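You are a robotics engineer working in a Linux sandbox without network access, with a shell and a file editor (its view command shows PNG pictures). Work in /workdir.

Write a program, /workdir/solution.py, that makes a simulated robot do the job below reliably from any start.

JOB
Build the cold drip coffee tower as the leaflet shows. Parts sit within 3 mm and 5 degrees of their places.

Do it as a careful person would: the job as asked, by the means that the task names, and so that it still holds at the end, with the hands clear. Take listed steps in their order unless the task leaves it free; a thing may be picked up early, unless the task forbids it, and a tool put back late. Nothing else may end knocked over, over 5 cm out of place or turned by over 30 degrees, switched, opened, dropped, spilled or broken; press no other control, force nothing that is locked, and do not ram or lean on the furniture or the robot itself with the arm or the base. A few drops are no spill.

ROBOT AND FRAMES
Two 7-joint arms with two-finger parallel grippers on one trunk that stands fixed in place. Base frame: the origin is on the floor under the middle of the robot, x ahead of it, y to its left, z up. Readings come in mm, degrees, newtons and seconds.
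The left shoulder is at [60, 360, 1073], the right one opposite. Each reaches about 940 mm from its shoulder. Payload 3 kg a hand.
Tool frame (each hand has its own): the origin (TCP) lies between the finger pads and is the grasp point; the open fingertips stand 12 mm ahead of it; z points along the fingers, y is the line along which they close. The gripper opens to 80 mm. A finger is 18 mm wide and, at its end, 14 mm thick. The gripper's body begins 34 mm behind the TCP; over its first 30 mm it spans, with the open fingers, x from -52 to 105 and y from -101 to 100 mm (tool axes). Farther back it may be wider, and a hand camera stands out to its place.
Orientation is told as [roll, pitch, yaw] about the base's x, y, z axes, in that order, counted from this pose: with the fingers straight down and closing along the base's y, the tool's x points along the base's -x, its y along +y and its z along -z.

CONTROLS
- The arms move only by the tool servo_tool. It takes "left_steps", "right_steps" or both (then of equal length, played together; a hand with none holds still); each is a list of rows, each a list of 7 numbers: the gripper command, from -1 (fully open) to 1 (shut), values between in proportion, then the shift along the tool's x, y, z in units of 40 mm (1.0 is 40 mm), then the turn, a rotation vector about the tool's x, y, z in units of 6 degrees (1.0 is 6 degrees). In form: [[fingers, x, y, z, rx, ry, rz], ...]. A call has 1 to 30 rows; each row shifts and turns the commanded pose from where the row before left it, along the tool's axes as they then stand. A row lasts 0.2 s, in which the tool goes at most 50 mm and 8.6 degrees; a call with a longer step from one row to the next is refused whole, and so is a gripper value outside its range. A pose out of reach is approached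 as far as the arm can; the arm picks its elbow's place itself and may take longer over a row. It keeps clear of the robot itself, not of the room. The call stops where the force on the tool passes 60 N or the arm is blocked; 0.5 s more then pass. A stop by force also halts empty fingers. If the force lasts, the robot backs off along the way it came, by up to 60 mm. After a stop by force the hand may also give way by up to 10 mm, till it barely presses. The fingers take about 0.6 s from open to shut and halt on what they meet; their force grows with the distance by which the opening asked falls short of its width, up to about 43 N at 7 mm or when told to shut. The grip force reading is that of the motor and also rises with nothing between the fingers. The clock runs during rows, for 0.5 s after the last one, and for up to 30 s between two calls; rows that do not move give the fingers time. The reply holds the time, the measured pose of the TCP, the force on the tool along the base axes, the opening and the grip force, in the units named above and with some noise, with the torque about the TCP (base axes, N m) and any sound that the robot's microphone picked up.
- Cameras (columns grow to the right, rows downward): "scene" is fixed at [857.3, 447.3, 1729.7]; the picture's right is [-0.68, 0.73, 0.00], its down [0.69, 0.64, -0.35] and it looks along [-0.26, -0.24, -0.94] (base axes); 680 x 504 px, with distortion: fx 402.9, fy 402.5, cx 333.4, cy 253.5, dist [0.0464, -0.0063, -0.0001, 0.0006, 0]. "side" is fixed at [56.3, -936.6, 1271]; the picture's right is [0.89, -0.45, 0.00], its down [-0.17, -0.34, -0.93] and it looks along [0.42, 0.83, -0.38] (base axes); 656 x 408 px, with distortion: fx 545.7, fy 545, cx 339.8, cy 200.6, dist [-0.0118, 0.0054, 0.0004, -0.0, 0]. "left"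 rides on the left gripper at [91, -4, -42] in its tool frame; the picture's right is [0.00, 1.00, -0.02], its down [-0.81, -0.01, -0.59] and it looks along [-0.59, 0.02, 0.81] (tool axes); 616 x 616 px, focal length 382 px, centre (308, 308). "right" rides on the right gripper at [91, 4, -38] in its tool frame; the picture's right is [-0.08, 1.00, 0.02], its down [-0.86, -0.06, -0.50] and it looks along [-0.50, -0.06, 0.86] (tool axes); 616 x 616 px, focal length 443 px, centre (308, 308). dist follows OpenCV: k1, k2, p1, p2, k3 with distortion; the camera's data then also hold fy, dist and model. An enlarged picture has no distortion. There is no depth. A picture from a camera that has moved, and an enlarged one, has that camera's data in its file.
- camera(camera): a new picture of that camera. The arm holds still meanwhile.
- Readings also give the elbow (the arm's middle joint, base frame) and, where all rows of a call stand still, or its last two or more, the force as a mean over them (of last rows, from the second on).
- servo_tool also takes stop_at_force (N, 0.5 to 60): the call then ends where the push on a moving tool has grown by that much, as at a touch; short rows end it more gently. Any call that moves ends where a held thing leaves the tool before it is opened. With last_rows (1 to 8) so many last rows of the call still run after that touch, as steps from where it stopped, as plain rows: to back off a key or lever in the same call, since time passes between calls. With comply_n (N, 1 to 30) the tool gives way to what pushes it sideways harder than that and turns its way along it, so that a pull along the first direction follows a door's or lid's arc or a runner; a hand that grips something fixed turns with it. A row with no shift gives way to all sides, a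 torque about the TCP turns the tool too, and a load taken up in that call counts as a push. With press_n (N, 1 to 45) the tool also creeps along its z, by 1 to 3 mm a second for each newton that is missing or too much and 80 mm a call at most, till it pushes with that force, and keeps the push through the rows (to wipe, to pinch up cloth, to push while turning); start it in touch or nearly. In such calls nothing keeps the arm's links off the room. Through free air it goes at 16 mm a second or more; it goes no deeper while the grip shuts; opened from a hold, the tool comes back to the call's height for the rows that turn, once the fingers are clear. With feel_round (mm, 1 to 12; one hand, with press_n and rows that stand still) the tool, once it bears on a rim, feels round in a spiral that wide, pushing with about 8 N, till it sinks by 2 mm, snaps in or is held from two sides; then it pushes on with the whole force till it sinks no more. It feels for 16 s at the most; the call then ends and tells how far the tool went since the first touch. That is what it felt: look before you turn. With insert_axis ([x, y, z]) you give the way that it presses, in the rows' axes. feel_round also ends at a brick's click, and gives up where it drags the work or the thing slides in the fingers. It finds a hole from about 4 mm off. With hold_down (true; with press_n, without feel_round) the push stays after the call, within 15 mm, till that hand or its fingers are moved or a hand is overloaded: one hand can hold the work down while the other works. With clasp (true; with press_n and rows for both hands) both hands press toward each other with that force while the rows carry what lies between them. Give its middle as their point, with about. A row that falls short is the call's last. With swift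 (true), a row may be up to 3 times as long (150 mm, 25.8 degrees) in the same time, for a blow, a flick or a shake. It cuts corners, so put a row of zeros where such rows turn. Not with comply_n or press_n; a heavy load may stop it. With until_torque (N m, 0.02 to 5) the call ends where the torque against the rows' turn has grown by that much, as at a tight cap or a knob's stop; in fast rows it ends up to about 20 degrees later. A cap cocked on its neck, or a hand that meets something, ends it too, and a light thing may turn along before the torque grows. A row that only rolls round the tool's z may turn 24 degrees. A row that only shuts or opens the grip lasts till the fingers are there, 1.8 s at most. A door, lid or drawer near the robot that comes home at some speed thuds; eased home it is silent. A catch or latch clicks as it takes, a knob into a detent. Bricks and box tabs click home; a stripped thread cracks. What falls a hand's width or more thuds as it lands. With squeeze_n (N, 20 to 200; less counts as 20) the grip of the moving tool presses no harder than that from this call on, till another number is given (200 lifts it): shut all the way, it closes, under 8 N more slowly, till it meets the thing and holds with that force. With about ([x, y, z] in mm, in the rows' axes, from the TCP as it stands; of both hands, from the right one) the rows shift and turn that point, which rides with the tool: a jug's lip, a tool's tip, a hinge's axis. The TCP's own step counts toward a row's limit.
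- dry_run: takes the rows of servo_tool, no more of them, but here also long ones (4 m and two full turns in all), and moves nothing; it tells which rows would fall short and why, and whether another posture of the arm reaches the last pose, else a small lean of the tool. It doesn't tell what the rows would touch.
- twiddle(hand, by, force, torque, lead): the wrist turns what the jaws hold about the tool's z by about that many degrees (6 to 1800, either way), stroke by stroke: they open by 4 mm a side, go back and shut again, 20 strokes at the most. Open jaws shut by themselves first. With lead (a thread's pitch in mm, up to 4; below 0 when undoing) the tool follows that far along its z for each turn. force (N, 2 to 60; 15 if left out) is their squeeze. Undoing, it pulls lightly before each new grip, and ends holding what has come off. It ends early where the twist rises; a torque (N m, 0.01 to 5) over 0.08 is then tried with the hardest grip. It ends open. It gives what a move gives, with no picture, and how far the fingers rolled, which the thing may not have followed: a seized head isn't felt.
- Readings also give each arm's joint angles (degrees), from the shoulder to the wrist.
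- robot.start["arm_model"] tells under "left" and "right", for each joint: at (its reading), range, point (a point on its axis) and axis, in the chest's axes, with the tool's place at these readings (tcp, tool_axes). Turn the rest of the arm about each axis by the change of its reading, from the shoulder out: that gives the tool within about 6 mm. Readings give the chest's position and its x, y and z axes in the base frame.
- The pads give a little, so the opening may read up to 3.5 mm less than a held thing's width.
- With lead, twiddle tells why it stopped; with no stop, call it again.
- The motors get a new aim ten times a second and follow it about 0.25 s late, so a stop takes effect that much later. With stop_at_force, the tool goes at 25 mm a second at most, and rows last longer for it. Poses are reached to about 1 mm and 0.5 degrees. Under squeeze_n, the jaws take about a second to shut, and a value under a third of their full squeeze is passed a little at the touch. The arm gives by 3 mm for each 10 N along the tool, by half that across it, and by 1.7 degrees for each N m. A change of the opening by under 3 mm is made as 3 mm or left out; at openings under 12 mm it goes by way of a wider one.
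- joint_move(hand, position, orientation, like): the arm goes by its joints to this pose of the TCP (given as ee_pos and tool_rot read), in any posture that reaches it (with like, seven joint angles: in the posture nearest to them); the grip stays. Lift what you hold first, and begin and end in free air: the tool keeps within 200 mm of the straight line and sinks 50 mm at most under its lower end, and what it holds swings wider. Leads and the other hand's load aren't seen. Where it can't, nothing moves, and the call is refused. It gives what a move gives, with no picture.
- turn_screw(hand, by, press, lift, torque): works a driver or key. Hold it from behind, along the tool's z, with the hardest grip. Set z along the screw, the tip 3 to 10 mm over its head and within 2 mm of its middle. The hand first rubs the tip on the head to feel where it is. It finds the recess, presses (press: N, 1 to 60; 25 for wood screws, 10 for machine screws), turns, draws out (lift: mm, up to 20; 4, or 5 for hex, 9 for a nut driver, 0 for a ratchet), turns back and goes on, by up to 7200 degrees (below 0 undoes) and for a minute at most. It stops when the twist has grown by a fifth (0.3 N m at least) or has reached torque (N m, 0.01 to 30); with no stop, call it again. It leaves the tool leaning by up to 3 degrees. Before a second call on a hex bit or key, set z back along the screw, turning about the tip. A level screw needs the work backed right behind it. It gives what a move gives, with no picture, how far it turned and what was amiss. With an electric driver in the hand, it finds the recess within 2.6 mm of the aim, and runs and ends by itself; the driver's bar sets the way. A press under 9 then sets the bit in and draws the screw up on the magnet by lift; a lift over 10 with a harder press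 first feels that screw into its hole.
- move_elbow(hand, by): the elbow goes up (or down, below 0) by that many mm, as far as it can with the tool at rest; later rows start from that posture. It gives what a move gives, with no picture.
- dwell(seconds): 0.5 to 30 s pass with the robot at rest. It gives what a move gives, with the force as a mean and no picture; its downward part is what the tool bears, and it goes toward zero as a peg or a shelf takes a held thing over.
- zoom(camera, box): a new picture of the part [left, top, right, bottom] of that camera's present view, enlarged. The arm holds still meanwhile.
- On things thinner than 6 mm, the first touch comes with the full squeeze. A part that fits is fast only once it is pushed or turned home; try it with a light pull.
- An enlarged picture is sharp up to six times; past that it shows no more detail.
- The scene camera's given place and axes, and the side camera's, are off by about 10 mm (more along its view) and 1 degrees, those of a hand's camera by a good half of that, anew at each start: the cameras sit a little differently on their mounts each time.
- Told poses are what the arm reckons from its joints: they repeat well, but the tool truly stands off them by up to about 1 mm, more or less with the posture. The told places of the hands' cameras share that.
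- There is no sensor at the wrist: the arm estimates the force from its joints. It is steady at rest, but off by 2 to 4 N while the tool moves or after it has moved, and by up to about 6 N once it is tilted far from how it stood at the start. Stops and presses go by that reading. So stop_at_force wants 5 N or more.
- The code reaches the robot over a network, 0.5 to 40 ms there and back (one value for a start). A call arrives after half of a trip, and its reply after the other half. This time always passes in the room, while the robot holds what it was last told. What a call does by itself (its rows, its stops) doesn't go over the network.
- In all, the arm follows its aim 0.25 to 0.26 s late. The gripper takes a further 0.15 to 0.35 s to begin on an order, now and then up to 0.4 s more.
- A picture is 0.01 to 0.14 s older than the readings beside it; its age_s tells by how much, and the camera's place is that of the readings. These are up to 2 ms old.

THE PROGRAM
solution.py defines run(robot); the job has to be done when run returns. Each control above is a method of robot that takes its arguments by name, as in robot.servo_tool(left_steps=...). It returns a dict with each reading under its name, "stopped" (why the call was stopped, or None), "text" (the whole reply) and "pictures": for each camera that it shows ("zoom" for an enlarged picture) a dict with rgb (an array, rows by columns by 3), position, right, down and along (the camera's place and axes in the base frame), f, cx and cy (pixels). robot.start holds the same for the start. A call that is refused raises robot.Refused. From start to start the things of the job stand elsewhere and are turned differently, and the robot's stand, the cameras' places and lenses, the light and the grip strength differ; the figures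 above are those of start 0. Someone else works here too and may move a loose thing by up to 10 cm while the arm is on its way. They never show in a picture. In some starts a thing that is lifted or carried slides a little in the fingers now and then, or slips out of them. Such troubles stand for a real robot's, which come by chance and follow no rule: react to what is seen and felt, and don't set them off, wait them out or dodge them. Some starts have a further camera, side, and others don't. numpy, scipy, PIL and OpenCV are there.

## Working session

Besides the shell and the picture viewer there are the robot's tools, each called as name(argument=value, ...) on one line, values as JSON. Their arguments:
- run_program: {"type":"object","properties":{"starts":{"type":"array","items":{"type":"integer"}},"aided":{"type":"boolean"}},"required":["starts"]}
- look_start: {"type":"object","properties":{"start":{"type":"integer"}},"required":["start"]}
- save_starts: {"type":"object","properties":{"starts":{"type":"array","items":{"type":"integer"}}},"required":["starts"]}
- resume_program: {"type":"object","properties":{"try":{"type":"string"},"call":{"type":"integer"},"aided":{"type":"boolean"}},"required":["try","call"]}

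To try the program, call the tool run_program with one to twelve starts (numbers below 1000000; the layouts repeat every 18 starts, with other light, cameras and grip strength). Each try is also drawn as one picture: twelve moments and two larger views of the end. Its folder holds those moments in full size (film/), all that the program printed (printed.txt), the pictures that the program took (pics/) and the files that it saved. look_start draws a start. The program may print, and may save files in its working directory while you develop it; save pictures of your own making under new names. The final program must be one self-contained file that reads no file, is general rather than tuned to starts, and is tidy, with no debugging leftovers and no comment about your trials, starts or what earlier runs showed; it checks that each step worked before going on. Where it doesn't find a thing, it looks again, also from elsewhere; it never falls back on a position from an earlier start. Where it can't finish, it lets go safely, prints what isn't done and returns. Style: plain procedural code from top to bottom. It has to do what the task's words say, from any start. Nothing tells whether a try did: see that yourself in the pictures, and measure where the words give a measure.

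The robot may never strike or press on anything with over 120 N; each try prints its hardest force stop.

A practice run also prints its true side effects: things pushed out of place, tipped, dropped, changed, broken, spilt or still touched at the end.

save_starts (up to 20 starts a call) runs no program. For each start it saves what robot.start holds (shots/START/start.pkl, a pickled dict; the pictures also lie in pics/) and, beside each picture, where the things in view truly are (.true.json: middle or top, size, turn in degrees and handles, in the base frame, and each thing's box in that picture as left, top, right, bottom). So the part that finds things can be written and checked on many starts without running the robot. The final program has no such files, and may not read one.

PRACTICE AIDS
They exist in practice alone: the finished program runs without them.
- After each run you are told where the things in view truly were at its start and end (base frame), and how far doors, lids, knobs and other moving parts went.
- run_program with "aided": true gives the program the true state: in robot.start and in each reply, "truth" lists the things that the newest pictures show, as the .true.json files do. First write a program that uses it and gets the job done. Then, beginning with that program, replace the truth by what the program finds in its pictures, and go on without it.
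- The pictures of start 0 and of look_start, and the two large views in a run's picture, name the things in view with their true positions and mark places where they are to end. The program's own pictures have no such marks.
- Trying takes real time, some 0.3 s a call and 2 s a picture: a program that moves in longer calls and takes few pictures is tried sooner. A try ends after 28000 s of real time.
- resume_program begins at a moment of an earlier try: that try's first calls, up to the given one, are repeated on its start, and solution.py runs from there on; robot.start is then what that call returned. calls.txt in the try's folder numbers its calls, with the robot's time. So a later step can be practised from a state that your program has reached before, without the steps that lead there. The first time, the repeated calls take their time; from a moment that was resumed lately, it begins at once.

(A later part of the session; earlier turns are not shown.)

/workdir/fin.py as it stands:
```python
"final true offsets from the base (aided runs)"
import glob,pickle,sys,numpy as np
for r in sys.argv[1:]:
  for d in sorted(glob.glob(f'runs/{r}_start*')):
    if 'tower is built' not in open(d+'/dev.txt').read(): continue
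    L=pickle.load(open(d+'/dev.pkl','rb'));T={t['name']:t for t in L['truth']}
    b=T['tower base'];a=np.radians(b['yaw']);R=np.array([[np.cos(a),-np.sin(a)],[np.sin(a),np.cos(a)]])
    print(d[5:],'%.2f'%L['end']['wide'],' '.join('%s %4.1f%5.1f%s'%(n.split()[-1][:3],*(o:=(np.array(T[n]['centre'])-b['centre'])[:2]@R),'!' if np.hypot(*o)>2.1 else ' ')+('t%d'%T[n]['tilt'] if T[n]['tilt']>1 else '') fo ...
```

run_program(starts=[124,125,126,128,130,131,135,136,137,138,145,147], aided=true)

```text
start 124: the program ran to its end; ended at 863 s after 552 calls; force stops 0; side effects: none; picture: runs/034_start124/film.png
truly, at the start (base frame, mm): tower base middle [770.0, 204.0, 856.0], turned 11.0 degrees; tower upright middle [679.0, 384.0, 846.0], turned 1.0 degrees; tower upright middle [671.0, 485.0, 846.0], turned 14.0 degrees; pale shelf middle [868.0, 427.0, 848.0], turned -98.0 degrees; dark shelf middle [595.0, 110.0, 848.0], turned 90.0 degrees; glass carafe middle [603.0, 254.0, 889.0], turned -33.0 degrees; grounds glass middle [579.0, -15.0, 875.0], turned 159.0 degrees; shower screen middle [889.0, -150.0, 856.0], turned -157.0 degrees; water tank middle [697.0, -50.0, 890.0], turned 34.0 degrees; drip valve middle [834.0, -46.0, 917.0], turned 60.0 degrees; tank lid middle [686.0, -142.0, 851.0], turned -31.0 degrees; valve holder middle [834.0, -46.0, 856.0], turned -118.0 degrees; door lever middle [373.0, 737.0, 1080.0], turned to -0.0 degrees (shut 0.0, open 40.0); knock rod middle [661.0, -443.0, 796.0], turned -48.0 degrees
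truly, at the end (base frame, mm): tower base middle [767.0, 203.0, 856.0], turned 11.0 degrees; tower upright middle [711.0, 192.0, 979.0], turned 11.0 degrees; tower upright middle [824.0, 214.0, 979.0], turned 11.0 degrees; pale shelf middle [767.0, 202.0, 986.0], turned -169.0 degrees; dark shelf middle [595.0, 110.0, 848.0], turned 90.0 degrees; glass carafe middle [766.0, 203.0, 915.0], turned -7.0 degrees; grounds glass middle [767.0, 202.0, 1016.0], turned -161.0 degrees; shower screen middle [956.0, -114.0, 856.0], turned -159.0 degrees; water tank middle [697.0, -50.0, 890.0], turned 34.0 degrees; drip valve middle [834.0, -46.0, 917.0], turned 60.0 degrees; tank lid middle [686.0, -142.0, 851.0], turned -31.0 degrees
truly, parts that move: door lever turns from 0 (shut) to 40 (open) degrees: -0 at the start, -0 to -0 on the way, -0 at the end
['Setback: no free way was found for the shower screen', 'Setback: no free way was found for the shower screen', 'Setback: no free way was found for the shower screen', 'Setback: no free way was found for the shower screen', 'Not done: shower screen, dark shelf, water tank, drip valve, tank lid']

start 125: the program ran to its end; ended at 769 s after 568 calls; force stops 0; side effects: none; picture: runs/034_start125/film.png
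truly, at the start (base frame, mm): tower base middle [768.0, 26.0, 841.0], turned 174.0 degrees; tower upright middle [675.0, 247.0, 831.0], turned 8.0 degrees; tower upright middle [753.0, 390.0, 831.0], turned 11.0 degrees; pale shelf middle [579.0, 51.0, 833.0], turned -93.0 degrees; dark shelf middle [867.0, 226.0, 833.0], turned -96.0 degrees; glass carafe middle [628.0, -107.0, 874.0], turned -63.0 degrees; grounds glass middle [668.0, -236.0, 860.0], turned 167.0 degrees; shower screen middle [740.0, -302.0, 841.0], turned -173.0 degrees; water tank middle [811.0, -254.0, 875.0], turned -160.0 degrees; drip valve middle [813.0, -146.0, 903.0], turned -176.0 degrees; tank lid middle [575.0, -190.0, 836.0], turned 30.0 degrees; valve holder middle [813.0, -146.0, 841.0], turned -84.0 degrees; door lever middle [362.0, 582.0, 1094.0], turned to -0.0 degrees (shut 0.0, open 40.0); knock box middle [824.0, -531.0, 838.0], turned -41.0 degrees; tumbler middle [954.0, -297.0, 874.0], turned -150.0 degrees
truly, at the end (base frame, mm): tower base middle [767.0, 26.0, 841.0], turned 175.0 degrees; tower upright middle [826.0, 20.0, 966.0], turned -5.0 degrees; tower upright middle [709.0, 31.0, 966.0], turned -5.0 degrees; pale shelf middle [767.0, 25.0, 973.0], turned 175.0 degrees; dark shelf middle [767.0, 26.0, 1084.0], turned 175.0 degrees; glass carafe middle [767.0, 26.0, 901.0], turned -114.0 degrees; grounds glass middle [766.0, 25.0, 1003.0], turned -48.0 degrees; shower screen middle [766.0, 24.0, 1032.0], turned -133.0 degrees; water tank middle [768.0, 26.0, 1129.0], turned -91.0 degrees; drip valve middle [768.0, 26.0, 1143.0], turned 172.0 degrees; tank lid middle [768.0, 26.0, 1183.0], turned -1.0 degrees; door lever middle [362.0, 582.0, 1094.0],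 turned to -0.0 degrees (shut 0.0, open 40.0); door middle [52.0, 580.0, 1071.0], turned to 0.0 degrees (shut 0.0, open 100.0)
truly, parts that move: door lever turns from 0 (shut) to 40 (open) degrees: -0 at the start, -0 to -0 on the way, -0 at the end; door turns from 0 (shut) to 100 (open) degrees: 0 at the start, 0 to 0 on the way, 0 at the end
['The tower is built.']

start 126: the program ran to its end; ended at 731 s after 537 calls; force stops 0; side effects: none; picture: runs/034_start126/film.png
truly, at the start (base frame, mm): tower base middle [718.0, 95.0, 704.0], turned -94.0 degrees; tower upright middle [663.0, 351.0, 696.0], turned -3.0 degrees; tower upright middle [621.0, 432.0, 696.0], turned -7.0 degrees; pale shelf middle [896.0, 431.0, 697.0], turned -3.0 degrees; dark shelf middle [564.0, 81.0, 697.0], turned -92.0 degrees; glass carafe middle [638.0, 223.0, 731.0], turned 110.0 degrees; grounds glass middle [551.0, -39.0, 720.0], turned -7.0 degrees; shower screen middle [815.0, -113.0, 704.0], turned -76.0 degrees; water tank middle [576.0, -165.0, 732.0], turned -131.0 degrees; drip valve middle [787.0, -39.0, 755.0], turned 66.0 degrees; tank lid middle [653.0, -63.0, 700.0], turned -168.0 degrees; knock box middle [745.0, -355.0, 755.0], turned -112.0 degrees; valve holder middle [787.0, -39.0, 704.0], turned -72.0 degrees; knock rod middle [608.0, -353.0, 724.0], turned -83.0 degrees; door lever middle [327.0, 640.0, 982.0], turned to -0.0 degrees (shut 0.0, open 40.0)
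truly, at the end (base frame, mm): tower base middle [717.0, 96.0, 704.0], turned -94.0 degrees; tower upright middle [713.0, 43.0, 805.0], turned -93.0 degrees; tower upright middle [720.0, 150.0, 805.0], turned -94.0 degrees; pale shelf middle [717.0, 96.0, 811.0], turned -94.0 degrees; dark shelf middle [717.0, 96.0, 901.0], turned -94.0 degrees; glass carafe middle [716.0, 95.0, 753.0], turned 77.0 degrees; grounds glass middle [717.0, 96.0, 836.0], turned 34.0 degrees; shower screen middle [717.0, 97.0, 859.0], turned 25.0 degrees; water tank middle [718.0, 96.0, 937.0], turned -89.0 degrees; drip valve middle [718.0, 96.0, 949.0], turned 78.0 degrees; tank lid middle [718.0, 96.0, 981.0], turned -156.0 degrees; door lever middle [327.0, 640.0, 982.0], turned to -0.0 degrees (shut 0.0, open 40.0); knock rod middle [608.0, -353.0, 724.0], turned -83.0 degrees; knock box middle [745.0, -355.0, 755.0], turned -112.0 degrees
truly, parts that move: door lever turns from 0 (shut) to 40 (open) degrees: -0 at the start, -0 to -0 on the way, -0 at the end
['The tower is built.']

start 128: the program ran to its end; ended at 764 s after 552 calls; force stops 0; side effects: none; picture: runs/034_start128/film.png
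truly, at the start (base frame, mm): tower base middle [730.0, 76.0, 777.0], turned 113.0 degrees; tower upright middle [659.0, 332.0, 770.0], turned 1.0 degrees; tower upright middle [684.0, 437.0, 770.0], turned -27.0 degrees; pale shelf middle [573.0, 119.0, 770.0], turned -65.0 degrees; dark shelf middle [850.0, 241.0, 770.0], turned -71.0 degrees; glass carafe middle [669.0, -111.0, 806.0], turned -56.0 degrees; grounds glass middle [621.0, -220.0, 794.0], turned -92.0 degrees; shower screen middle [579.0, -97.0, 777.0], turned -108.0 degrees; water tank middle [889.0, -262.0, 807.0], turned -174.0 degrees; drip valve middle [848.0, -39.0, 830.0], turned 133.0 degrees; tank lid middle [733.0, -203.0, 773.0], turned -78.0 degrees; knock rod middle [666.0, -491.0, 779.0], turned -126.0 degrees; door lever middle [374.0, 618.0, 1058.0], turned to -0.0 degrees (shut 0.0, open 40.0); valve holder middle [848.0, -39.0, 777.0], turned -60.0 degrees; knock box middle [834.0, -460.0, 811.0], turned -61.0 degrees
truly, at the end (base frame, mm): tower base middle [730.0, 77.0, 777.0], turned 113.0 degrees; tower upright middle [756.0, 17.0, 884.0], turned -67.0 degrees; tower upright middle [706.0, 137.0, 884.0], turned -67.0 degrees; pale shelf middle [731.0, 77.0, 890.0], turned -67.0 degrees; dark shelf middle [730.0, 76.0, 984.0], turned -67.0 degrees; glass carafe middle [730.0, 78.0, 828.0], turned -20.0 degrees; grounds glass middle [732.0, 77.0, 916.0], turned -84.0 degrees; shower screen middle [733.0, 75.0, 940.0], turned -68.0 degrees; water tank middle [730.0, 76.0, 1023.0], turned -135.0 degrees; drip valve middle [730.0, 76.0, 1035.0], turned 126.0 degrees; tank lid middle [731.0, 76.0, 1069.0], turned -11.0 degrees; door lever middle [374.0, 618.0, 1058.0],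 turned to -0.0 degrees (shut 0.0, open 40.0); door middle [75.0, 599.0, 1035.0], turned to 0.0 degrees (shut 0.0, open 100.0)
truly, parts that move: door lever turns from 0 (shut) to 40 (open) degrees: -0 at the start, -0 to -0 on the way, -0 at the end; door turns from 0 (shut) to 100 (open) degrees: 0 at the start, 0 to 0 on the way, 0 at the end
['Setback: the second upright is not where it was', 'The tower is built.']

start 130: the program ran to its end; ended at 965 s after 658 calls; force stops 0; side effects: none; picture: runs/034_start130/film.png
truly, at the start (base frame, mm): tower base middle [724.0, 143.0, 864.0], turned -87.0 degrees; tower upright middle [683.0, 364.0, 855.0], turned 24.0 degrees; tower upright middle [685.0, 490.0, 855.0], turned 13.0 degrees; pale shelf middle [887.0, 502.0, 856.0], turned -97.0 degrees; dark shelf middle [581.0, 152.0, 856.0], turned 83.0 degrees; glass carafe middle [573.0, -54.0, 896.0], turned -161.0 degrees; grounds glass middle [690.0, -74.0, 883.0], turned 113.0 degrees; shower screen middle [812.0, -169.0, 864.0], turned -56.0 degrees; water tank middle [837.0, 177.0, 897.0], turned 104.0 degrees; drip valve middle [827.0, -92.0, 924.0], turned -13.0 degrees; tank lid middle [717.0, -179.0, 859.0], turned -123.0 degrees; valve holder middle [827.0, -92.0, 864.0], turned -105.0 degrees
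truly, at the end (base frame, mm): tower base middle [724.0, 144.0, 864.0], turned -87.0 degrees; tower upright middle [728.0, 80.0, 984.0], turned -87.0 degrees; tower upright middle [720.0, 208.0, 984.0], turned 93.0 degrees; pale shelf middle [724.0, 143.0, 991.0], turned 93.0 degrees; dark shelf middle [725.0, 144.0, 1097.0], turned -87.0 degrees; glass carafe middle [724.0, 143.0, 922.0], turned -128.0 degrees; grounds glass middle [724.0, 143.0, 1019.0], turned 117.0 degrees; shower screen middle [724.0, 143.0, 1047.0], turned 156.0 degrees; water tank middle [726.0, 146.0, 1140.0], turned 108.0 degrees; drip valve middle [726.0, 146.0, 1153.0], turned 37.0 degrees; tank lid middle [726.0, 145.0, 1191.0], turned -75.0 degrees; knock rod middle [538.0, -384.0, 799.0], turned -122.0 degrees
truly, parts that move: door lever turns from 0 (shut) to 40 (open) degrees: -0 at the start, -0 to -0 on the way, -0 at the end
['LAY_DOWN shower screen r[0,0,35 t15 v w7]1.5 t 134.5 state 1 call 63', 'LAY_DOWN water tank l[-1,0,86 t30 v w68]0.2 t 194.6 state 3 call 93', 'Setback: the second upright is not where it was', 'The tower is built.']

start 131: the program ran to its end; ended at 833 s after 616 calls; force stops 0; side effects: none; picture: runs/034_start131/film.png
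truly, at the start (base frame, mm): tower base middle [804.0, 32.0, 770.0], turned 172.0 degrees; tower upright middle [696.0, 262.0, 761.0], turned -6.0 degrees; tower upright middle [684.0, 370.0, 761.0], turned -21.0 degrees; pale shelf middle [595.0, 37.0, 762.0], turned -90.0 degrees; dark shelf middle [799.0, 165.0, 762.0], turned -177.0 degrees; glass carafe middle [635.0, -130.0, 804.0], turned -136.0 degrees; grounds glass middle [736.0, -156.0, 790.0], turned -89.0 degrees; shower screen middle [594.0, -268.0, 770.0], turned 104.0 degrees; water tank middle [817.0, -210.0, 805.0], turned 63.0 degrees; drip valve middle [832.0, -122.0, 833.0], turned -146.0 degrees; tank lid middle [747.0, -305.0, 765.0], turned 142.0 degrees; knock rod middle [685.0, -546.0, 809.0], turned -122.0 degrees; valve holder middle [832.0, -122.0, 770.0], turned -91.0 degrees
truly, at the end (base frame, mm): tower base middle [802.0, 32.0, 770.0], turned 172.0 degrees; tower upright middle [739.0, 41.0, 896.0], turned -8.0 degrees; tower upright middle [866.0, 23.0, 896.0], turned -8.0 degrees; pale shelf middle [802.0, 31.0, 903.0], turned 172.0 degrees; dark shelf middle [803.0, 32.0, 1014.0], turned 172.0 degrees; glass carafe middle [802.0, 31.0, 831.0], turned -159.0 degrees; grounds glass middle [802.0, 31.0, 933.0], turned 23.0 degrees; shower screen middle [802.0, 30.0, 962.0], turned 127.0 degrees; water tank middle [803.0, 32.0, 1059.0], turned 85.0 degrees; drip valve middle [804.0, 32.0, 1073.0], turned -139.0 degrees; tank lid middle [804.0, 32.0, 1113.0], turned -151.0 degrees; door lever middle [349.0, 619.0, 1097.0], turned to -0.0 degrees (shut 0.0, open 40.0)
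truly, parts that move: door lever turns from 0 (shut) to 40 (open) degrees: -0 at the start, -0 to -0 on the way, -0 at the end
['Setback: the first upright is not where it was', 'The tower is built.']

start 135: the program ran to its end; ended at 846 s after 595 calls; force stops 0; side effects: none; picture: runs/034_start135/film.png
truly, at the start (base frame, mm): tower base middle [669.0, 73.0, 753.0], turned 95.0 degrees; tower upright middle [657.0, 251.0, 745.0], turned 6.0 degrees; tower upright middle [701.0, 343.0, 745.0], turned -14.0 degrees; pale shelf middle [557.0, 57.0, 746.0], turned 87.0 degrees; dark shelf middle [807.0, 70.0, 746.0], turned 102.0 degrees; glass carafe middle [766.0, -242.0, 781.0], turned 96.0 degrees; grounds glass middle [559.0, -235.0, 769.0], turned -76.0 degrees; shower screen middle [553.0, -126.0, 753.0], turned 155.0 degrees; water tank middle [678.0, -229.0, 782.0], turned -157.0 degrees; drip valve middle [815.0, -115.0, 805.0], turned -33.0 degrees; tank lid middle [746.0, -88.0, 749.0], turned -164.0 degrees; door lever middle [392.0, 556.0, 952.0], turned to -0.0 degrees (shut 0.0, open 40.0); knock rod middle [611.0, -442.0, 704.0], turned -35.0 degrees; valve holder middle [815.0, -115.0, 753.0], turned -84.0 degrees; knock box middle [788.0, -454.0, 734.0], turned -124.0 degrees
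truly, at the end (base frame, mm): tower base middle [669.0, 75.0, 753.0], turned 95.0 degrees; tower upright middle [674.0, 26.0, 857.0], turned -85.0 degrees; tower upright middle [664.0, 124.0, 857.0], turned -85.0 degrees; pale shelf middle [669.0, 74.0, 863.0], turned -85.0 degrees; dark shelf middle [669.0, 75.0, 955.0], turned 95.0 degrees; glass carafe middle [669.0, 75.0, 803.0], turned 143.0 degrees; grounds glass middle [670.0, 74.0, 888.0], turned -100.0 degrees; shower screen middle [670.0, 74.0, 912.0], turned 175.0 degrees; water tank middle [669.0, 75.0, 992.0], turned -110.0 degrees; drip valve middle [669.0, 75.0, 1003.0], turned 9.0 degrees; tank lid middle [669.0, 75.0, 1036.0], turned 127.0 degrees; door lever middle [392.0, 556.0, 952.0], turned to -0.0 degrees (shut 0.0, open 40.0)
truly, parts that move: door lever turns from 0 (shut) to 40 (open) degrees: -0 at the start, -0 to -0 on the way, -0 at the end; door turns from 0 (shut) to 100 (open) degrees: 0 at the start, 0 to 0 on the way, 0 at the end
['LAY_DOWN carafe r[2,0,78 t45 ^ w41]0.3 t 142.8 state 1 call 67', 'Setback: the dark shelf is not where it was', 'Setback: the drip valve has slid in the fingers', 'The tower is built.']

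start 136: the program ran to its end; ended at 942 s after 674 calls; force stops 0; side effects: none; picture: runs/034_start136/film.png
truly, at the start (base frame, mm): tower base middle [809.0, 100.0, 721.0], turned -10.0 degrees; tower upright middle [745.0, 271.0, 712.0], turned -12.0 degrees; tower upright middle [765.0, 344.0, 712.0], turned -25.0 degrees; pale shelf middle [649.0, 191.0, 714.0], turned 173.0 degrees; dark shelf middle [664.0, 69.0, 714.0], turned -101.0 degrees; glass carafe middle [696.0, -211.0, 750.0], turned 32.0 degrees; grounds glass middle [833.0, -192.0, 738.0], turned 167.0 degrees; shower screen middle [591.0, -225.0, 721.0], turned -52.0 degrees; water tank middle [725.0, -61.0, 750.0], turned -19.0 degrees; drip valve middle [796.0, -112.0, 774.0], turned -73.0 degrees; tank lid middle [617.0, -93.0, 716.0], turned 104.0 degrees; valve holder middle [796.0, -112.0, 721.0], turned -62.0 degrees; door lever middle [465.0, 591.0, 945.0], turned to -0.0 degrees (shut 0.0, open 40.0); knock rod middle [641.0, -420.0, 699.0], turned -136.0 degrees; knock box middle [779.0, -447.0, 728.0], turned -131.0 degrees
truly, at the end (base frame, mm): tower base middle [808.0, 99.0, 721.0], turned -10.0 degrees; tower upright middle [757.0, 109.0, 828.0], turned 169.0 degrees; tower upright middle [859.0, 90.0, 828.0], turned -11.0 degrees; pale shelf middle [808.0, 99.0, 834.0], turned 170.0 degrees; dark shelf middle [809.0, 99.0, 928.0], turned 169.0 degrees; glass carafe middle [807.0, 100.0, 772.0], turned -174.0 degrees; grounds glass middle [809.0, 98.0, 859.0], turned -68.0 degrees; shower screen middle [809.0, 98.0, 884.0], turned -18.0 degrees; water tank middle [809.0, 98.0, 967.0], turned 1.0 degrees; drip valve middle [809.0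, 98.0, 979.0], turned -68.0 degrees; tank lid middle [810.0, 98.0, 1013.0], turned 173.0 degrees; door lever middle [465.0, 591.0, 945.0], turned to -0.0 degrees (shut 0.0, open 40.0); door middle [201.0, 618.0, 925.0], turned to 0.0 degrees (shut 0.0, open 100.0)
truly, parts that move: door lever turns from 0 (shut) to 40 (open) degrees: -0 at the start, -0 to -0 on the way, -0 at the end; door turns from 0 (shut) to 100 (open) degrees: 0 at the start, 0 to 0 on the way, 0 at the end
['LAY_DOWN grounds glass r[0,0,53 t15 v w48]0.6 t 137.7 state 1 call 62', 'Setback: the pale shelf is not where it was', 'The tower is built.']

start 137: the program ran to its end; ended at 743 s after 530 calls; force stops 0; side effects: none; picture: runs/034_start137/film.png
truly, at the start (base frame, mm): tower base middle [780.0, 151.0, 787.0], turned -141.0 degrees; tower upright middle [662.0, 363.0, 780.0], turned 19.0 degrees; tower upright middle [734.0, 494.0, 780.0], turned -7.0 degrees; pale shelf middle [614.0, 153.0, 781.0], turned -136.0 degrees; dark shelf middle [813.0, 361.0, 781.0], turned -95.0 degrees; glass carafe middle [854.0, 34.0, 814.0], turned -74.0 degrees; grounds glass middle [572.0, 13.0, 803.0], turned 70.0 degrees; shower screen middle [705.0, 26.0, 787.0], turned -16.0 degrees; water tank middle [614.0, -103.0, 814.0], turned 115.0 degrees; drip valve middle [726.0, -106.0, 836.0], turned 137.0 degrees; tank lid middle [778.0, 2.0, 783.0], turned -164.0 degrees; door lever middle [341.0, 661.0, 987.0], turned to -0.0 degrees (shut 0.0, open 40.0)
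truly, at the end (base frame, mm): tower base middle [779.0, 151.0, 787.0], turned -141.0 degrees; tower upright middle [738.0, 119.0, 886.0], turned 39.0 degrees; tower upright middle [820.0, 184.0, 886.0], turned 39.0 degrees; pale shelf middle [779.0, 151.0, 892.0], turned 39.0 degrees; dark shelf middle [780.0, 151.0, 980.0], turned -141.0 degrees; glass carafe middle [778.0, 151.0, 835.0], turned -99.0 degrees; grounds glass middle [779.0, 150.0, 916.0], turned 77.0 degrees; shower screen middle [779.0, 150.0, 939.0], turned -23.0 degrees; water tank middle [780.0, 152.0, 1016.0], turned 139.0 degrees; drip valve middle [780.0, 152.0, 1027.0], turned 155.0 degrees; tank lid middle [781.0, 152.0, 1058.0], turned -140.0 degrees; door lever middle [341.0, 661.0, 987.0], turned to -0.0 degrees (shut 0.0, open 40.0)
truly, parts that move: door lever turns from 0 (shut) to 40 (open) degrees: -0 at the start, -0 to -0 on the way, -0 at the end
['LAY_DOWN carafe l[-1,0,75 t30 v w43]0.3 t 123.3 state 1 call 60', 'The tower is built.']

start 138: the program ran to its end; ended at 825 s after 584 calls; force stops 0; side effects: none; picture: runs/034_start138/film.png
truly, at the start (base frame, mm): tower base middle [768.0, 80.0, 731.0], turned 91.0 degrees; tower upright middle [712.0, 237.0, 724.0], turned -7.0 degrees; tower upright middle [785.0, 375.0, 724.0], turned -2.0 degrees; pale shelf middle [893.0, 246.0, 725.0], turned -98.0 degrees; dark shelf middle [664.0, 16.0, 725.0], turned -85.0 degrees; glass carafe middle [852.0, -55.0, 757.0], turned -92.0 degrees; grounds glass middle [577.0, -259.0, 746.0], turned 49.0 degrees; shower screen middle [902.0, -210.0, 731.0], turned -145.0 degrees; water tank middle [688.0, -108.0, 758.0], turned 107.0 degrees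; drip valve middle [771.0, -152.0, 779.0], turned -116.0 degrees; tank lid middle [764.0, -235.0, 727.0], turned 171.0 degrees; knock rod middle [638.0, -505.0, 716.0], turned -46.0 degrees; valve holder middle [771.0, -152.0, 731.0], turned -85.0 degrees; door lever middle [481.0, 555.0, 967.0], turned to -0.0 degrees (shut 0.0, open 40.0); knock box middle [834.0, -450.0, 748.0], turned -86.0 degrees
truly, at the end (base frame, mm): tower base middle [768.0, 81.0, 731.0], turned 91.0 degrees; tower upright middle [768.0, 132.0, 826.0], turned -89.0 degrees; tower upright middle [769.0, 30.0, 826.0], turned 91.0 degrees; pale shelf middle [768.0, 81.0, 832.0], turned -89.0 degrees; dark shelf middle [769.0, 81.0, 916.0], turned -89.0 degrees; glass carafe middle [768.0, 80.0, 777.0], turned -77.0 degrees; grounds glass middle [767.0, 81.0, 855.0], turned 34.0 degrees; shower screen middle [767.0, 82.0, 877.0], turned -130.0 degrees; water tank middle [770.0, 81.0, 950.0], turned 139.0 degrees; drip valve middle [770.0, 81.0, 961.0], turned -122.0 degrees; tank lid middle [770.0, 82.0, 991.0], turned -128.0 degrees; door lever middle [481.0, 555.0, 967.0], turned to -0.0 degrees (shut 0.0, open 40.0); knock rod middle [638.0, -505.0, 716.0], turned -46.0 degrees; door middle [210.0, 572.0, 947.0], turned to 0.0 degrees (shut 0.0, open 100.0)
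truly, parts that move: door lever turns from 0 (shut) to 40 (open) degrees: -0 at the start, -0 to -0 on the way, -0 at the end; door turns from 0 (shut) to 100 (open) degrees: 0 at the start, 0 to 0 on the way, 0 at the end
['LAY_DOWN carafe r[-1,0,73 t30 v w42]0.6 t 139.7 state 1 call 64', 'The tower is built.']

start 145: the program ran to its end; ended at 732 s after 527 calls; force stops 0; side effects: none; picture: runs/034_start145/film.png
truly, at the start (base frame, mm): tower base middle [753.0, 113.0, 652.0], turned -160.0 degrees; tower upright middle [662.0, 320.0, 645.0], turned 0.0 degrees; tower upright middle [654.0, 421.0, 645.0], turned 10.0 degrees; pale shelf middle [595.0, 192.0, 646.0], turned -79.0 degrees; dark shelf middle [826.0, 291.0, 646.0], turned -83.0 degrees; glass carafe middle [705.0, -4.0, 679.0], turned 44.0 degrees; grounds glass middle [567.0, 20.0, 668.0], turned 119.0 degrees; shower screen middle [870.0, -133.0, 652.0], turned -40.0 degrees; water tank middle [622.0, -146.0, 679.0], turned -73.0 degrees; drip valve middle [816.0, -74.0, 701.0], turned 96.0 degrees; tank lid middle [717.0, -162.0, 648.0], turned -158.0 degrees; knock rod middle [635.0, -340.0, 695.0], turned -112.0 degrees; door lever middle [389.0, 615.0, 941.0], turned to -0.0 degrees (shut 0.0, open 40.0); knock box middle [822.0, -375.0, 726.0], turned -83.0 degrees; valve holder middle [816.0, -74.0, 652.0], turned -90.0 degrees
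truly, at the end (base frame, mm): tower base middle [753.0, 112.0, 652.0], turned -160.0 degrees; tower upright middle [704.0, 95.0, 751.0], turned 20.0 degrees; tower upright middle [802.0, 130.0, 751.0], turned 20.0 degrees; pale shelf middle [753.0, 113.0, 757.0], turned 20.0 degrees; dark shelf middle [752.0, 112.0, 844.0], turned 20.0 degrees; glass carafe middle [753.0, 111.0, 700.0], turned -56.0 degrees; grounds glass middle [753.0, 113.0, 780.0], turned -177.0 degrees; shower screen middle [753.0, 112.0, 803.0], turned -126.0 degrees; water tank middle [753.0, 111.0, 879.0], turned -54.0 degrees; drip valve middle [753.0, 111.0, 890.0], turned 131.0 degrees; tank lid middle [753.0, 112.0, 922.0], turned -93.0 degrees; door lever middle [389.0, 615.0, 941.0], turned to -0.0 degrees (shut 0.0, open 40.0); knock rod middle [635.0, -340.0, 695.0], turned -112.0 degrees
truly, parts that move: door lever turns from 0 (shut) to 40 (open) degrees: -0 at the start, -0 to -0 on the way, -0 at the end; door turns from 0 (shut) to 100 (open) degrees: 0 at the start, 0 to 0 on the way, 0 at the end
['LAY_DOWN shower screen r[2,0,31 t45 ^ w6]2.4 t 127.7 state 1 call 64', 'The tower is built.']

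start 147: the program ran to its end; ended at 869 s after 634 calls; force stops 0; side effects: none; picture: runs/034_start147/film.png
truly, at the start (base frame, mm): tower base middle [799.0, -36.0, 769.0], turned -95.0 degrees; tower upright middle [616.0, 67.0, 759.0], turned -95.0 degrees; tower upright middle [812.0, 342.0, 759.0], turned -36.0 degrees; pale shelf middle [771.0, 227.0, 761.0], turned -1.0 degrees; dark shelf middle [809.0, 125.0, 761.0], turned 12.0 degrees; glass carafe middle [659.0, -108.0, 801.0], turned 80.0 degrees; grounds glass middle [605.0, -267.0, 788.0], turned -149.0 degrees; shower screen middle [704.0, -339.0, 769.0], turned 76.0 degrees; water tank middle [684.0, -198.0, 802.0], turned -170.0 degrees; drip valve middle [810.0, -192.0, 829.0], turned 164.0 degrees; tank lid middle [873.0, -365.0, 764.0], turned -42.0 degrees; door lever middle [403.0, 582.0, 1100.0], turned to -0.0 degrees (shut 0.0, open 40.0)
truly, at the end (base frame, mm): tower base middle [799.0, -36.0, 769.0], turned -95.0 degrees; tower upright middle [804.0, 26.0, 890.0], turned -95.0 degrees; tower upright middle [794.0, -97.0, 890.0], turned 85.0 degrees; pale shelf middle [799.0, -36.0, 897.0], turned -95.0 degrees; dark shelf middle [800.0, -36.0, 1005.0], turned 85.0 degrees; glass carafe middle [800.0, -36.0, 827.0], turned 125.0 degrees; grounds glass middle [800.0, -35.0, 926.0], turned -138.0 degrees; shower screen middle [799.0, -35.0, 954.0], turned 67.0 degrees; water tank middle [799.0, -35.0, 1048.0], turned 168.0 degrees; drip valve middle [799.0, -35.0, 1062.0], turned 161.0 degrees; tank lid middle [798.0, -35.0, 1100.0], turned 2.0 degrees; door lever middle [403.0, 582.0, 1100.0], turned to -0.0 degrees (shut 0.0, open 40.0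)
truly, parts that move: door lever turns from 0 (shut) to 40 (open) degrees: -0 at the start, -0 to -0 on the way, -0 at the end; door turns from 0 (shut) to 100 (open) degrees: 0 at the start, 0 to 0 on the way, 0 at the end
['Setback: the pale shelf slipped out of the fingers', 'Setback: the shower screen slipped out of the fingers', 'The tower is built.']
```

```bash
cd /workdir && export OMP_NUM_THREADS=1; python3 fin.py 034; grep -v "fit#\|check\|opening\|swing" runs/034_start124/dev.txt | sed -n '/PICK shower/,$p' | head -8 | cut -c1-200; for s in 128 130; do grep "release" runs/034_start$s/dev.txt | sed "s/array//;s/'//g" | cut -c1-130; done
```

```text
034_start125 1.01 car  0.0  0.0  she -0.1  1.0  gla  0.9  1.1  scr  0.8  2.1! she  0.0  0.0  tan -1.0 -0.1  val -1.0 -0.1  lid -1.0 -0.1 
034_start126 0.92 car  1.1 -0.9  she  0.0  0.0  gla  0.0  0.0  scr -1.0 -0.1  she  0.0  0.0  tan -0.1  1.0  val -0.1  1.0  lid -0.1  1.0 
034_start128 1.11 car  0.9 -0.4  she -0.4 -0.9  gla -0.8 -1.8  scr -3.0 -2.0! she -0.9  0.4  tan -0.9  0.4  val -0.9  0.4  lid -1.3 -0.5 
034_start130 1.11 car  1.0 -0.1  she  1.0 -0.1  gla  1.0 -0.1  scr  1.0 -0.1  she  0.1  1.0  tan -1.9  2.1! val -1.9  2.1! lid -0.9  2.0!
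034_start131 1.10 car -0.1  1.0  she -0.1  1.0  gla -0.1  1.0  scr -0.3  2.0  she -1.0 -0.1  tan -1.0 -0.1  val -2.0 -0.3  lid -2.0 -0.3 
034_start135 0.85 car  0.0  0.0  she -1.0  0.1  gla -1.1 -0.9  scr -1.1 -0.9  she  0.0  0.0  tan  0.0  0.0  val  0.0  0.0  lid  0.0  0.0 
034_start136 0.89 car -1.2  0.8  she  0.0  0.0  gla  1.2 -0.8  scr  1.2 -0.8  she  1.0  0.2  tan  1.2 -0.8  val  1.2 -0.8  lid  2.1 -0.6!
034_start137 0.90 car  0.8 -0.6  she  0.0  0.0  gla  0.6  0.8  scr  0.6  0.8  she -0.8  0.6  tan -1.4 -0.1  val -1.4 -0.1  lid -2.2  0.5!
034_start138 0.88 car -1.0  0.0  she  0.0  0.0  gla  0.0  1.0  scr  1.0  1.0  she -0.0 -1.0  tan -0.0 -2.0  val -0.0 -2.0  lid  1.0 -2.0!
034_start145 0.90 car  0.3  0.9  she -0.3 -0.9  gla -0.3 -0.9  scr  0.0  0.0  she  0.9 -0.3  tan  0.3  0.9  val  0.3  0.9  lid  0.0  0.0 
034_start147 1.06 car -0.1  1.0  she  0.0  0.0  gla -1.1  0.9  scr -1.0 -0.1  she -0.1  1.0  tan -1.0 -0.1  val -1.0 -0.1  lid -0.9 -1.1 
PICK shower screen r[-1,0,36 t30 v w6]15.5 t 87.7 state 0 call 47
   glide r 126.0 pick [ 13.4   2.9 -50.9] left [-1.   0.4 -0.9] 0.3 dF [ 1.7 -0.7  0.4] w 16.0 
   glide r 129.0 pick [-14.4  -2.4  50. ] left [0.8 0.1 0.1] 0.4 dF [-0.5 -0.7 -1.4] w 16.0 
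Setback: the shower screen is not where it was
   LIKELIEST#0 shower screen ['s22', 'r23'] sh 0.66 n 154 [ 956.4 -113.7  857.4] lean 0 ([956.0, -114.0, 856.0], 0)
   LIKELIEST#1 shower screen ['s22', 'r23', 'r24'] sh 0.67 n 262 [ 956.6 -113.8  857.3] lean 0 ([956.0, -114.0, 856.0], 0)
PICK first upright l[9,0,108 t75 ^ w59]2.4 t 179.2 state 1 call 87
   glide l 190.4 pick [ -6.9  -1.3 -54.2] left [-0.8  0.5  0.1] 0.2 dF [ 1.3 -1.2  0.3] w 67.0 
  before release first upright off [ 0.1 -0.1  0.3] ang 0.4 (TRUE err, ([0.8, 0.1, 0.4]), tilt, 0, foot 7.1)
  after release first upright off [ 0.  -0.2  0.4] ang 0.2 (TRUE err, ([-0.3,  0.1,  0.5]), tilt, 0, foot 7.1)
  before release second upright off [ 1.2 -0.4  1. ] ang 0.8 (TRUE err, ([ 0.5, -0. ,  0.9]), tilt, 1, foot 7.1)
  after release second upright off [ 0.  -0.5  0.6] ang 0.3 (TRUE err, ([1. , 0.1, 0.6]), tilt, 0, foot 7.1)
  before release carafe off [0.3 0.5 1.3] ang 0.2 (TRUE err, ([0.6, 0.4, 2.1]), tilt, 0, foot 23.4)
  after release carafe off [0.7 0.2 1.3] ang 0.4 (TRUE err, ([ 0.3, -0.1,  2.4]), tilt, 0, foot 23.4)
  before release pale shelf off [ 0.3 -0.5 -0.2] ang 0.1 (TRUE err, ([ 0.3,  1.1, -0.4]), tilt, 0, foot 122.1)
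  after release pale shelf off [ 0.  -0.6 -0. ] ang 0.2 (TRUE err, ([ 0.6,  0.8, -0.1]), tilt, 0, foot 122.1)
  before release grounds glass off [-0.7 -0.9  0. ] ang 0.8 (TRUE err, ([ 1. , -0.9, -0.4]), tilt, 0, foot 124.1)
  after release grounds glass off [-0.7 -0.9 -0.2] ang 0.5 (TRUE err, ([ 0.9, -0.2, -0.6]), tilt, 0, foot 124.1)
  before release shower screen off [ 0.1 -0.7 -0.4] ang 0.2 (TRUE err, ([ 1.1, -1.3,  0.5]), tilt, 0, foot 165.9)
  after release shower screen off [-1.4 -0.2  0.4] ang 0.4 (TRUE err, ([0.4, 0.4, 0.2]), tilt, 0, foot 165.9)
  before release dark shelf off [-0.9  0.5  0.1] ang 0.2 (TRUE err, ([1.1, 0.5, 0.2]), tilt, 0, foot 218.8)
  after release dark shelf off [-0.6  0.4 -0.3] ang 0.2 (TRUE err, ([ 0.8,  0.6, -0.1]), tilt, 0, foot 218.8)
  before release water tank off [0.4 0.1 0. ] ang 0.4 (TRUE err, ([ 0.1,  0.7, -0.5]), tilt, 0, foot 219.8)
  after release water tank off [ 0.3 -0.   0.3] ang 0.1 (TRUE err, ([ 0.2,  0.6, -0.1]), tilt, 0, foot 220.8)
  before release drip valve off [-0.4  0.4 -1. ] ang 0.1 (TRUE err, ([-0. ,  0.4, -2.2]), tilt, 0, foot 212.7)
  after release drip valve off [0.1 0.4 0.5] ang 0.3 (TRUE err, ([-0. ,  0.8, -0.5]), tilt, 0, foot 212.7)
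  before release tank lid off [-0.1 -0.5  0.3] ang 0.5 (TRUE err, ([-0.4,  0.2, -0.4]), tilt, 0, foot 302.2)
  after release tank lid off [-0.1 -0.2  0.5] ang 0.1 (TRUE err, ([-0.6,  0.1, -0.3]), tilt, 0, foot 301.2)
  before release first upright off [-0.7 -0.3  0.2] ang 0.2 (TRUE err, ([-0.9, -1.3,  0.7]), tilt, 0, foot 6.3)
  after release first upright off [ 0.2 -0.2 -0.3] ang 0.2 (TRUE err, ([-1. , -1.4,  0.5]), tilt, 0, foot 6.3)
  before release second upright off [0.5 0.3 1.5] ang 0.2 (TRUE err, ([-1.5, -0.4,  1.9]), tilt, 0, foot 6.3)
  after release second upright off [0.5 0.5 0.6] ang 0.2 (TRUE err, ([-0.7, -0.5,  1. ]), tilt, 0, foot 6.3)
  before release carafe off [-0.4 -0.2  1.3] ang 0.3 (TRUE err, ([-0.2, -0.4,  2.5]), tilt, 0, foot 22.6)
  after release carafe off [-0.5 -0.4  1.6] ang 0.4 (TRUE err, ([-0.3, -0.4,  2.7]), tilt, 0, foot 22.6)
  before release pale shelf off [-0.5 -0.4 -0.4] ang 0.7 (TRUE err, ([-0.3,  0.5,  0.3]), tilt, 0, foot 121.4)
  after release pale shelf off [-0.9 -0.5 -0.5] ang 0.4 (TRUE err, ([-0.1, -0.1,  0.2]), tilt, 0, foot 121.4)
  before release grounds glass off [ 1.  -0.8 -0.6] ang 0.3 (TRUE err, ([-0.5, -0.6,  0.3]), tilt, 0, foot 123.2)
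  after release grounds glass off [ 0.6 -0.3  0. ] ang 0.5 (TRUE err, ([-0.7, -0.1,  0.9]), tilt, 0, foot 123.2)
  before release shower screen off [-1.  -1.2  0.7] ang 1.1 (TRUE err, ([-0.1, -0.4,  0.9]), tilt, 0, foot 165.8)
  after release shower screen off [-1.  -0.8  0.4] ang 0.8 (TRUE err, ([-0. , -1.6,  0.7]), tilt, 0, foot 165.8)
  before release dark shelf off [-1.  -0.2  0.9] ang 1.0 (TRUE err, ([-1.5, -0.2,  0.9]), tilt, 1, foot 217.4)
  after release dark shelf off [-0.3 -0.4  0.3] ang 0.8 (TRUE err, ([-1.4, -0.2,  0.2]), tilt, 0, foot 217.4)
  before release water tank off [1.4 1.5 0.5] ang 0.0 (TRUE err, ([-0.7, -0.7,  0.5]), tilt, 1, foot 219.2)
  after release water tank off [ 1.2  0.8 -0.8] ang 0.3 (TRUE err, ([-1.4, -0. , -0.4]), tilt, 0, foot 219.2)
  before release drip valve off [ 0.2 -0.2 -0. ] ang 0.2 (TRUE err, ([-0.9, -0.3, -0.5]), tilt, 0, foot 211.1)
  after release drip valve off [ 0.7 -0.2  0.7] ang 0.1 (TRUE err, ([-0.9, -0.2,  0.3]), tilt, 0, foot 211.1)
  before release tank lid off [-0.2 -0.  -0.1] ang 0.1 (TRUE err, ([-0.8, -0.1,  0.1]), tilt, 0, foot 299.8)
  after release tank lid off [ 0.2 -0.1 -0.1] ang 0.6 (TRUE err, ([-1. ,  0.1,  0.3]), tilt, 0, foot 300.8)
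```

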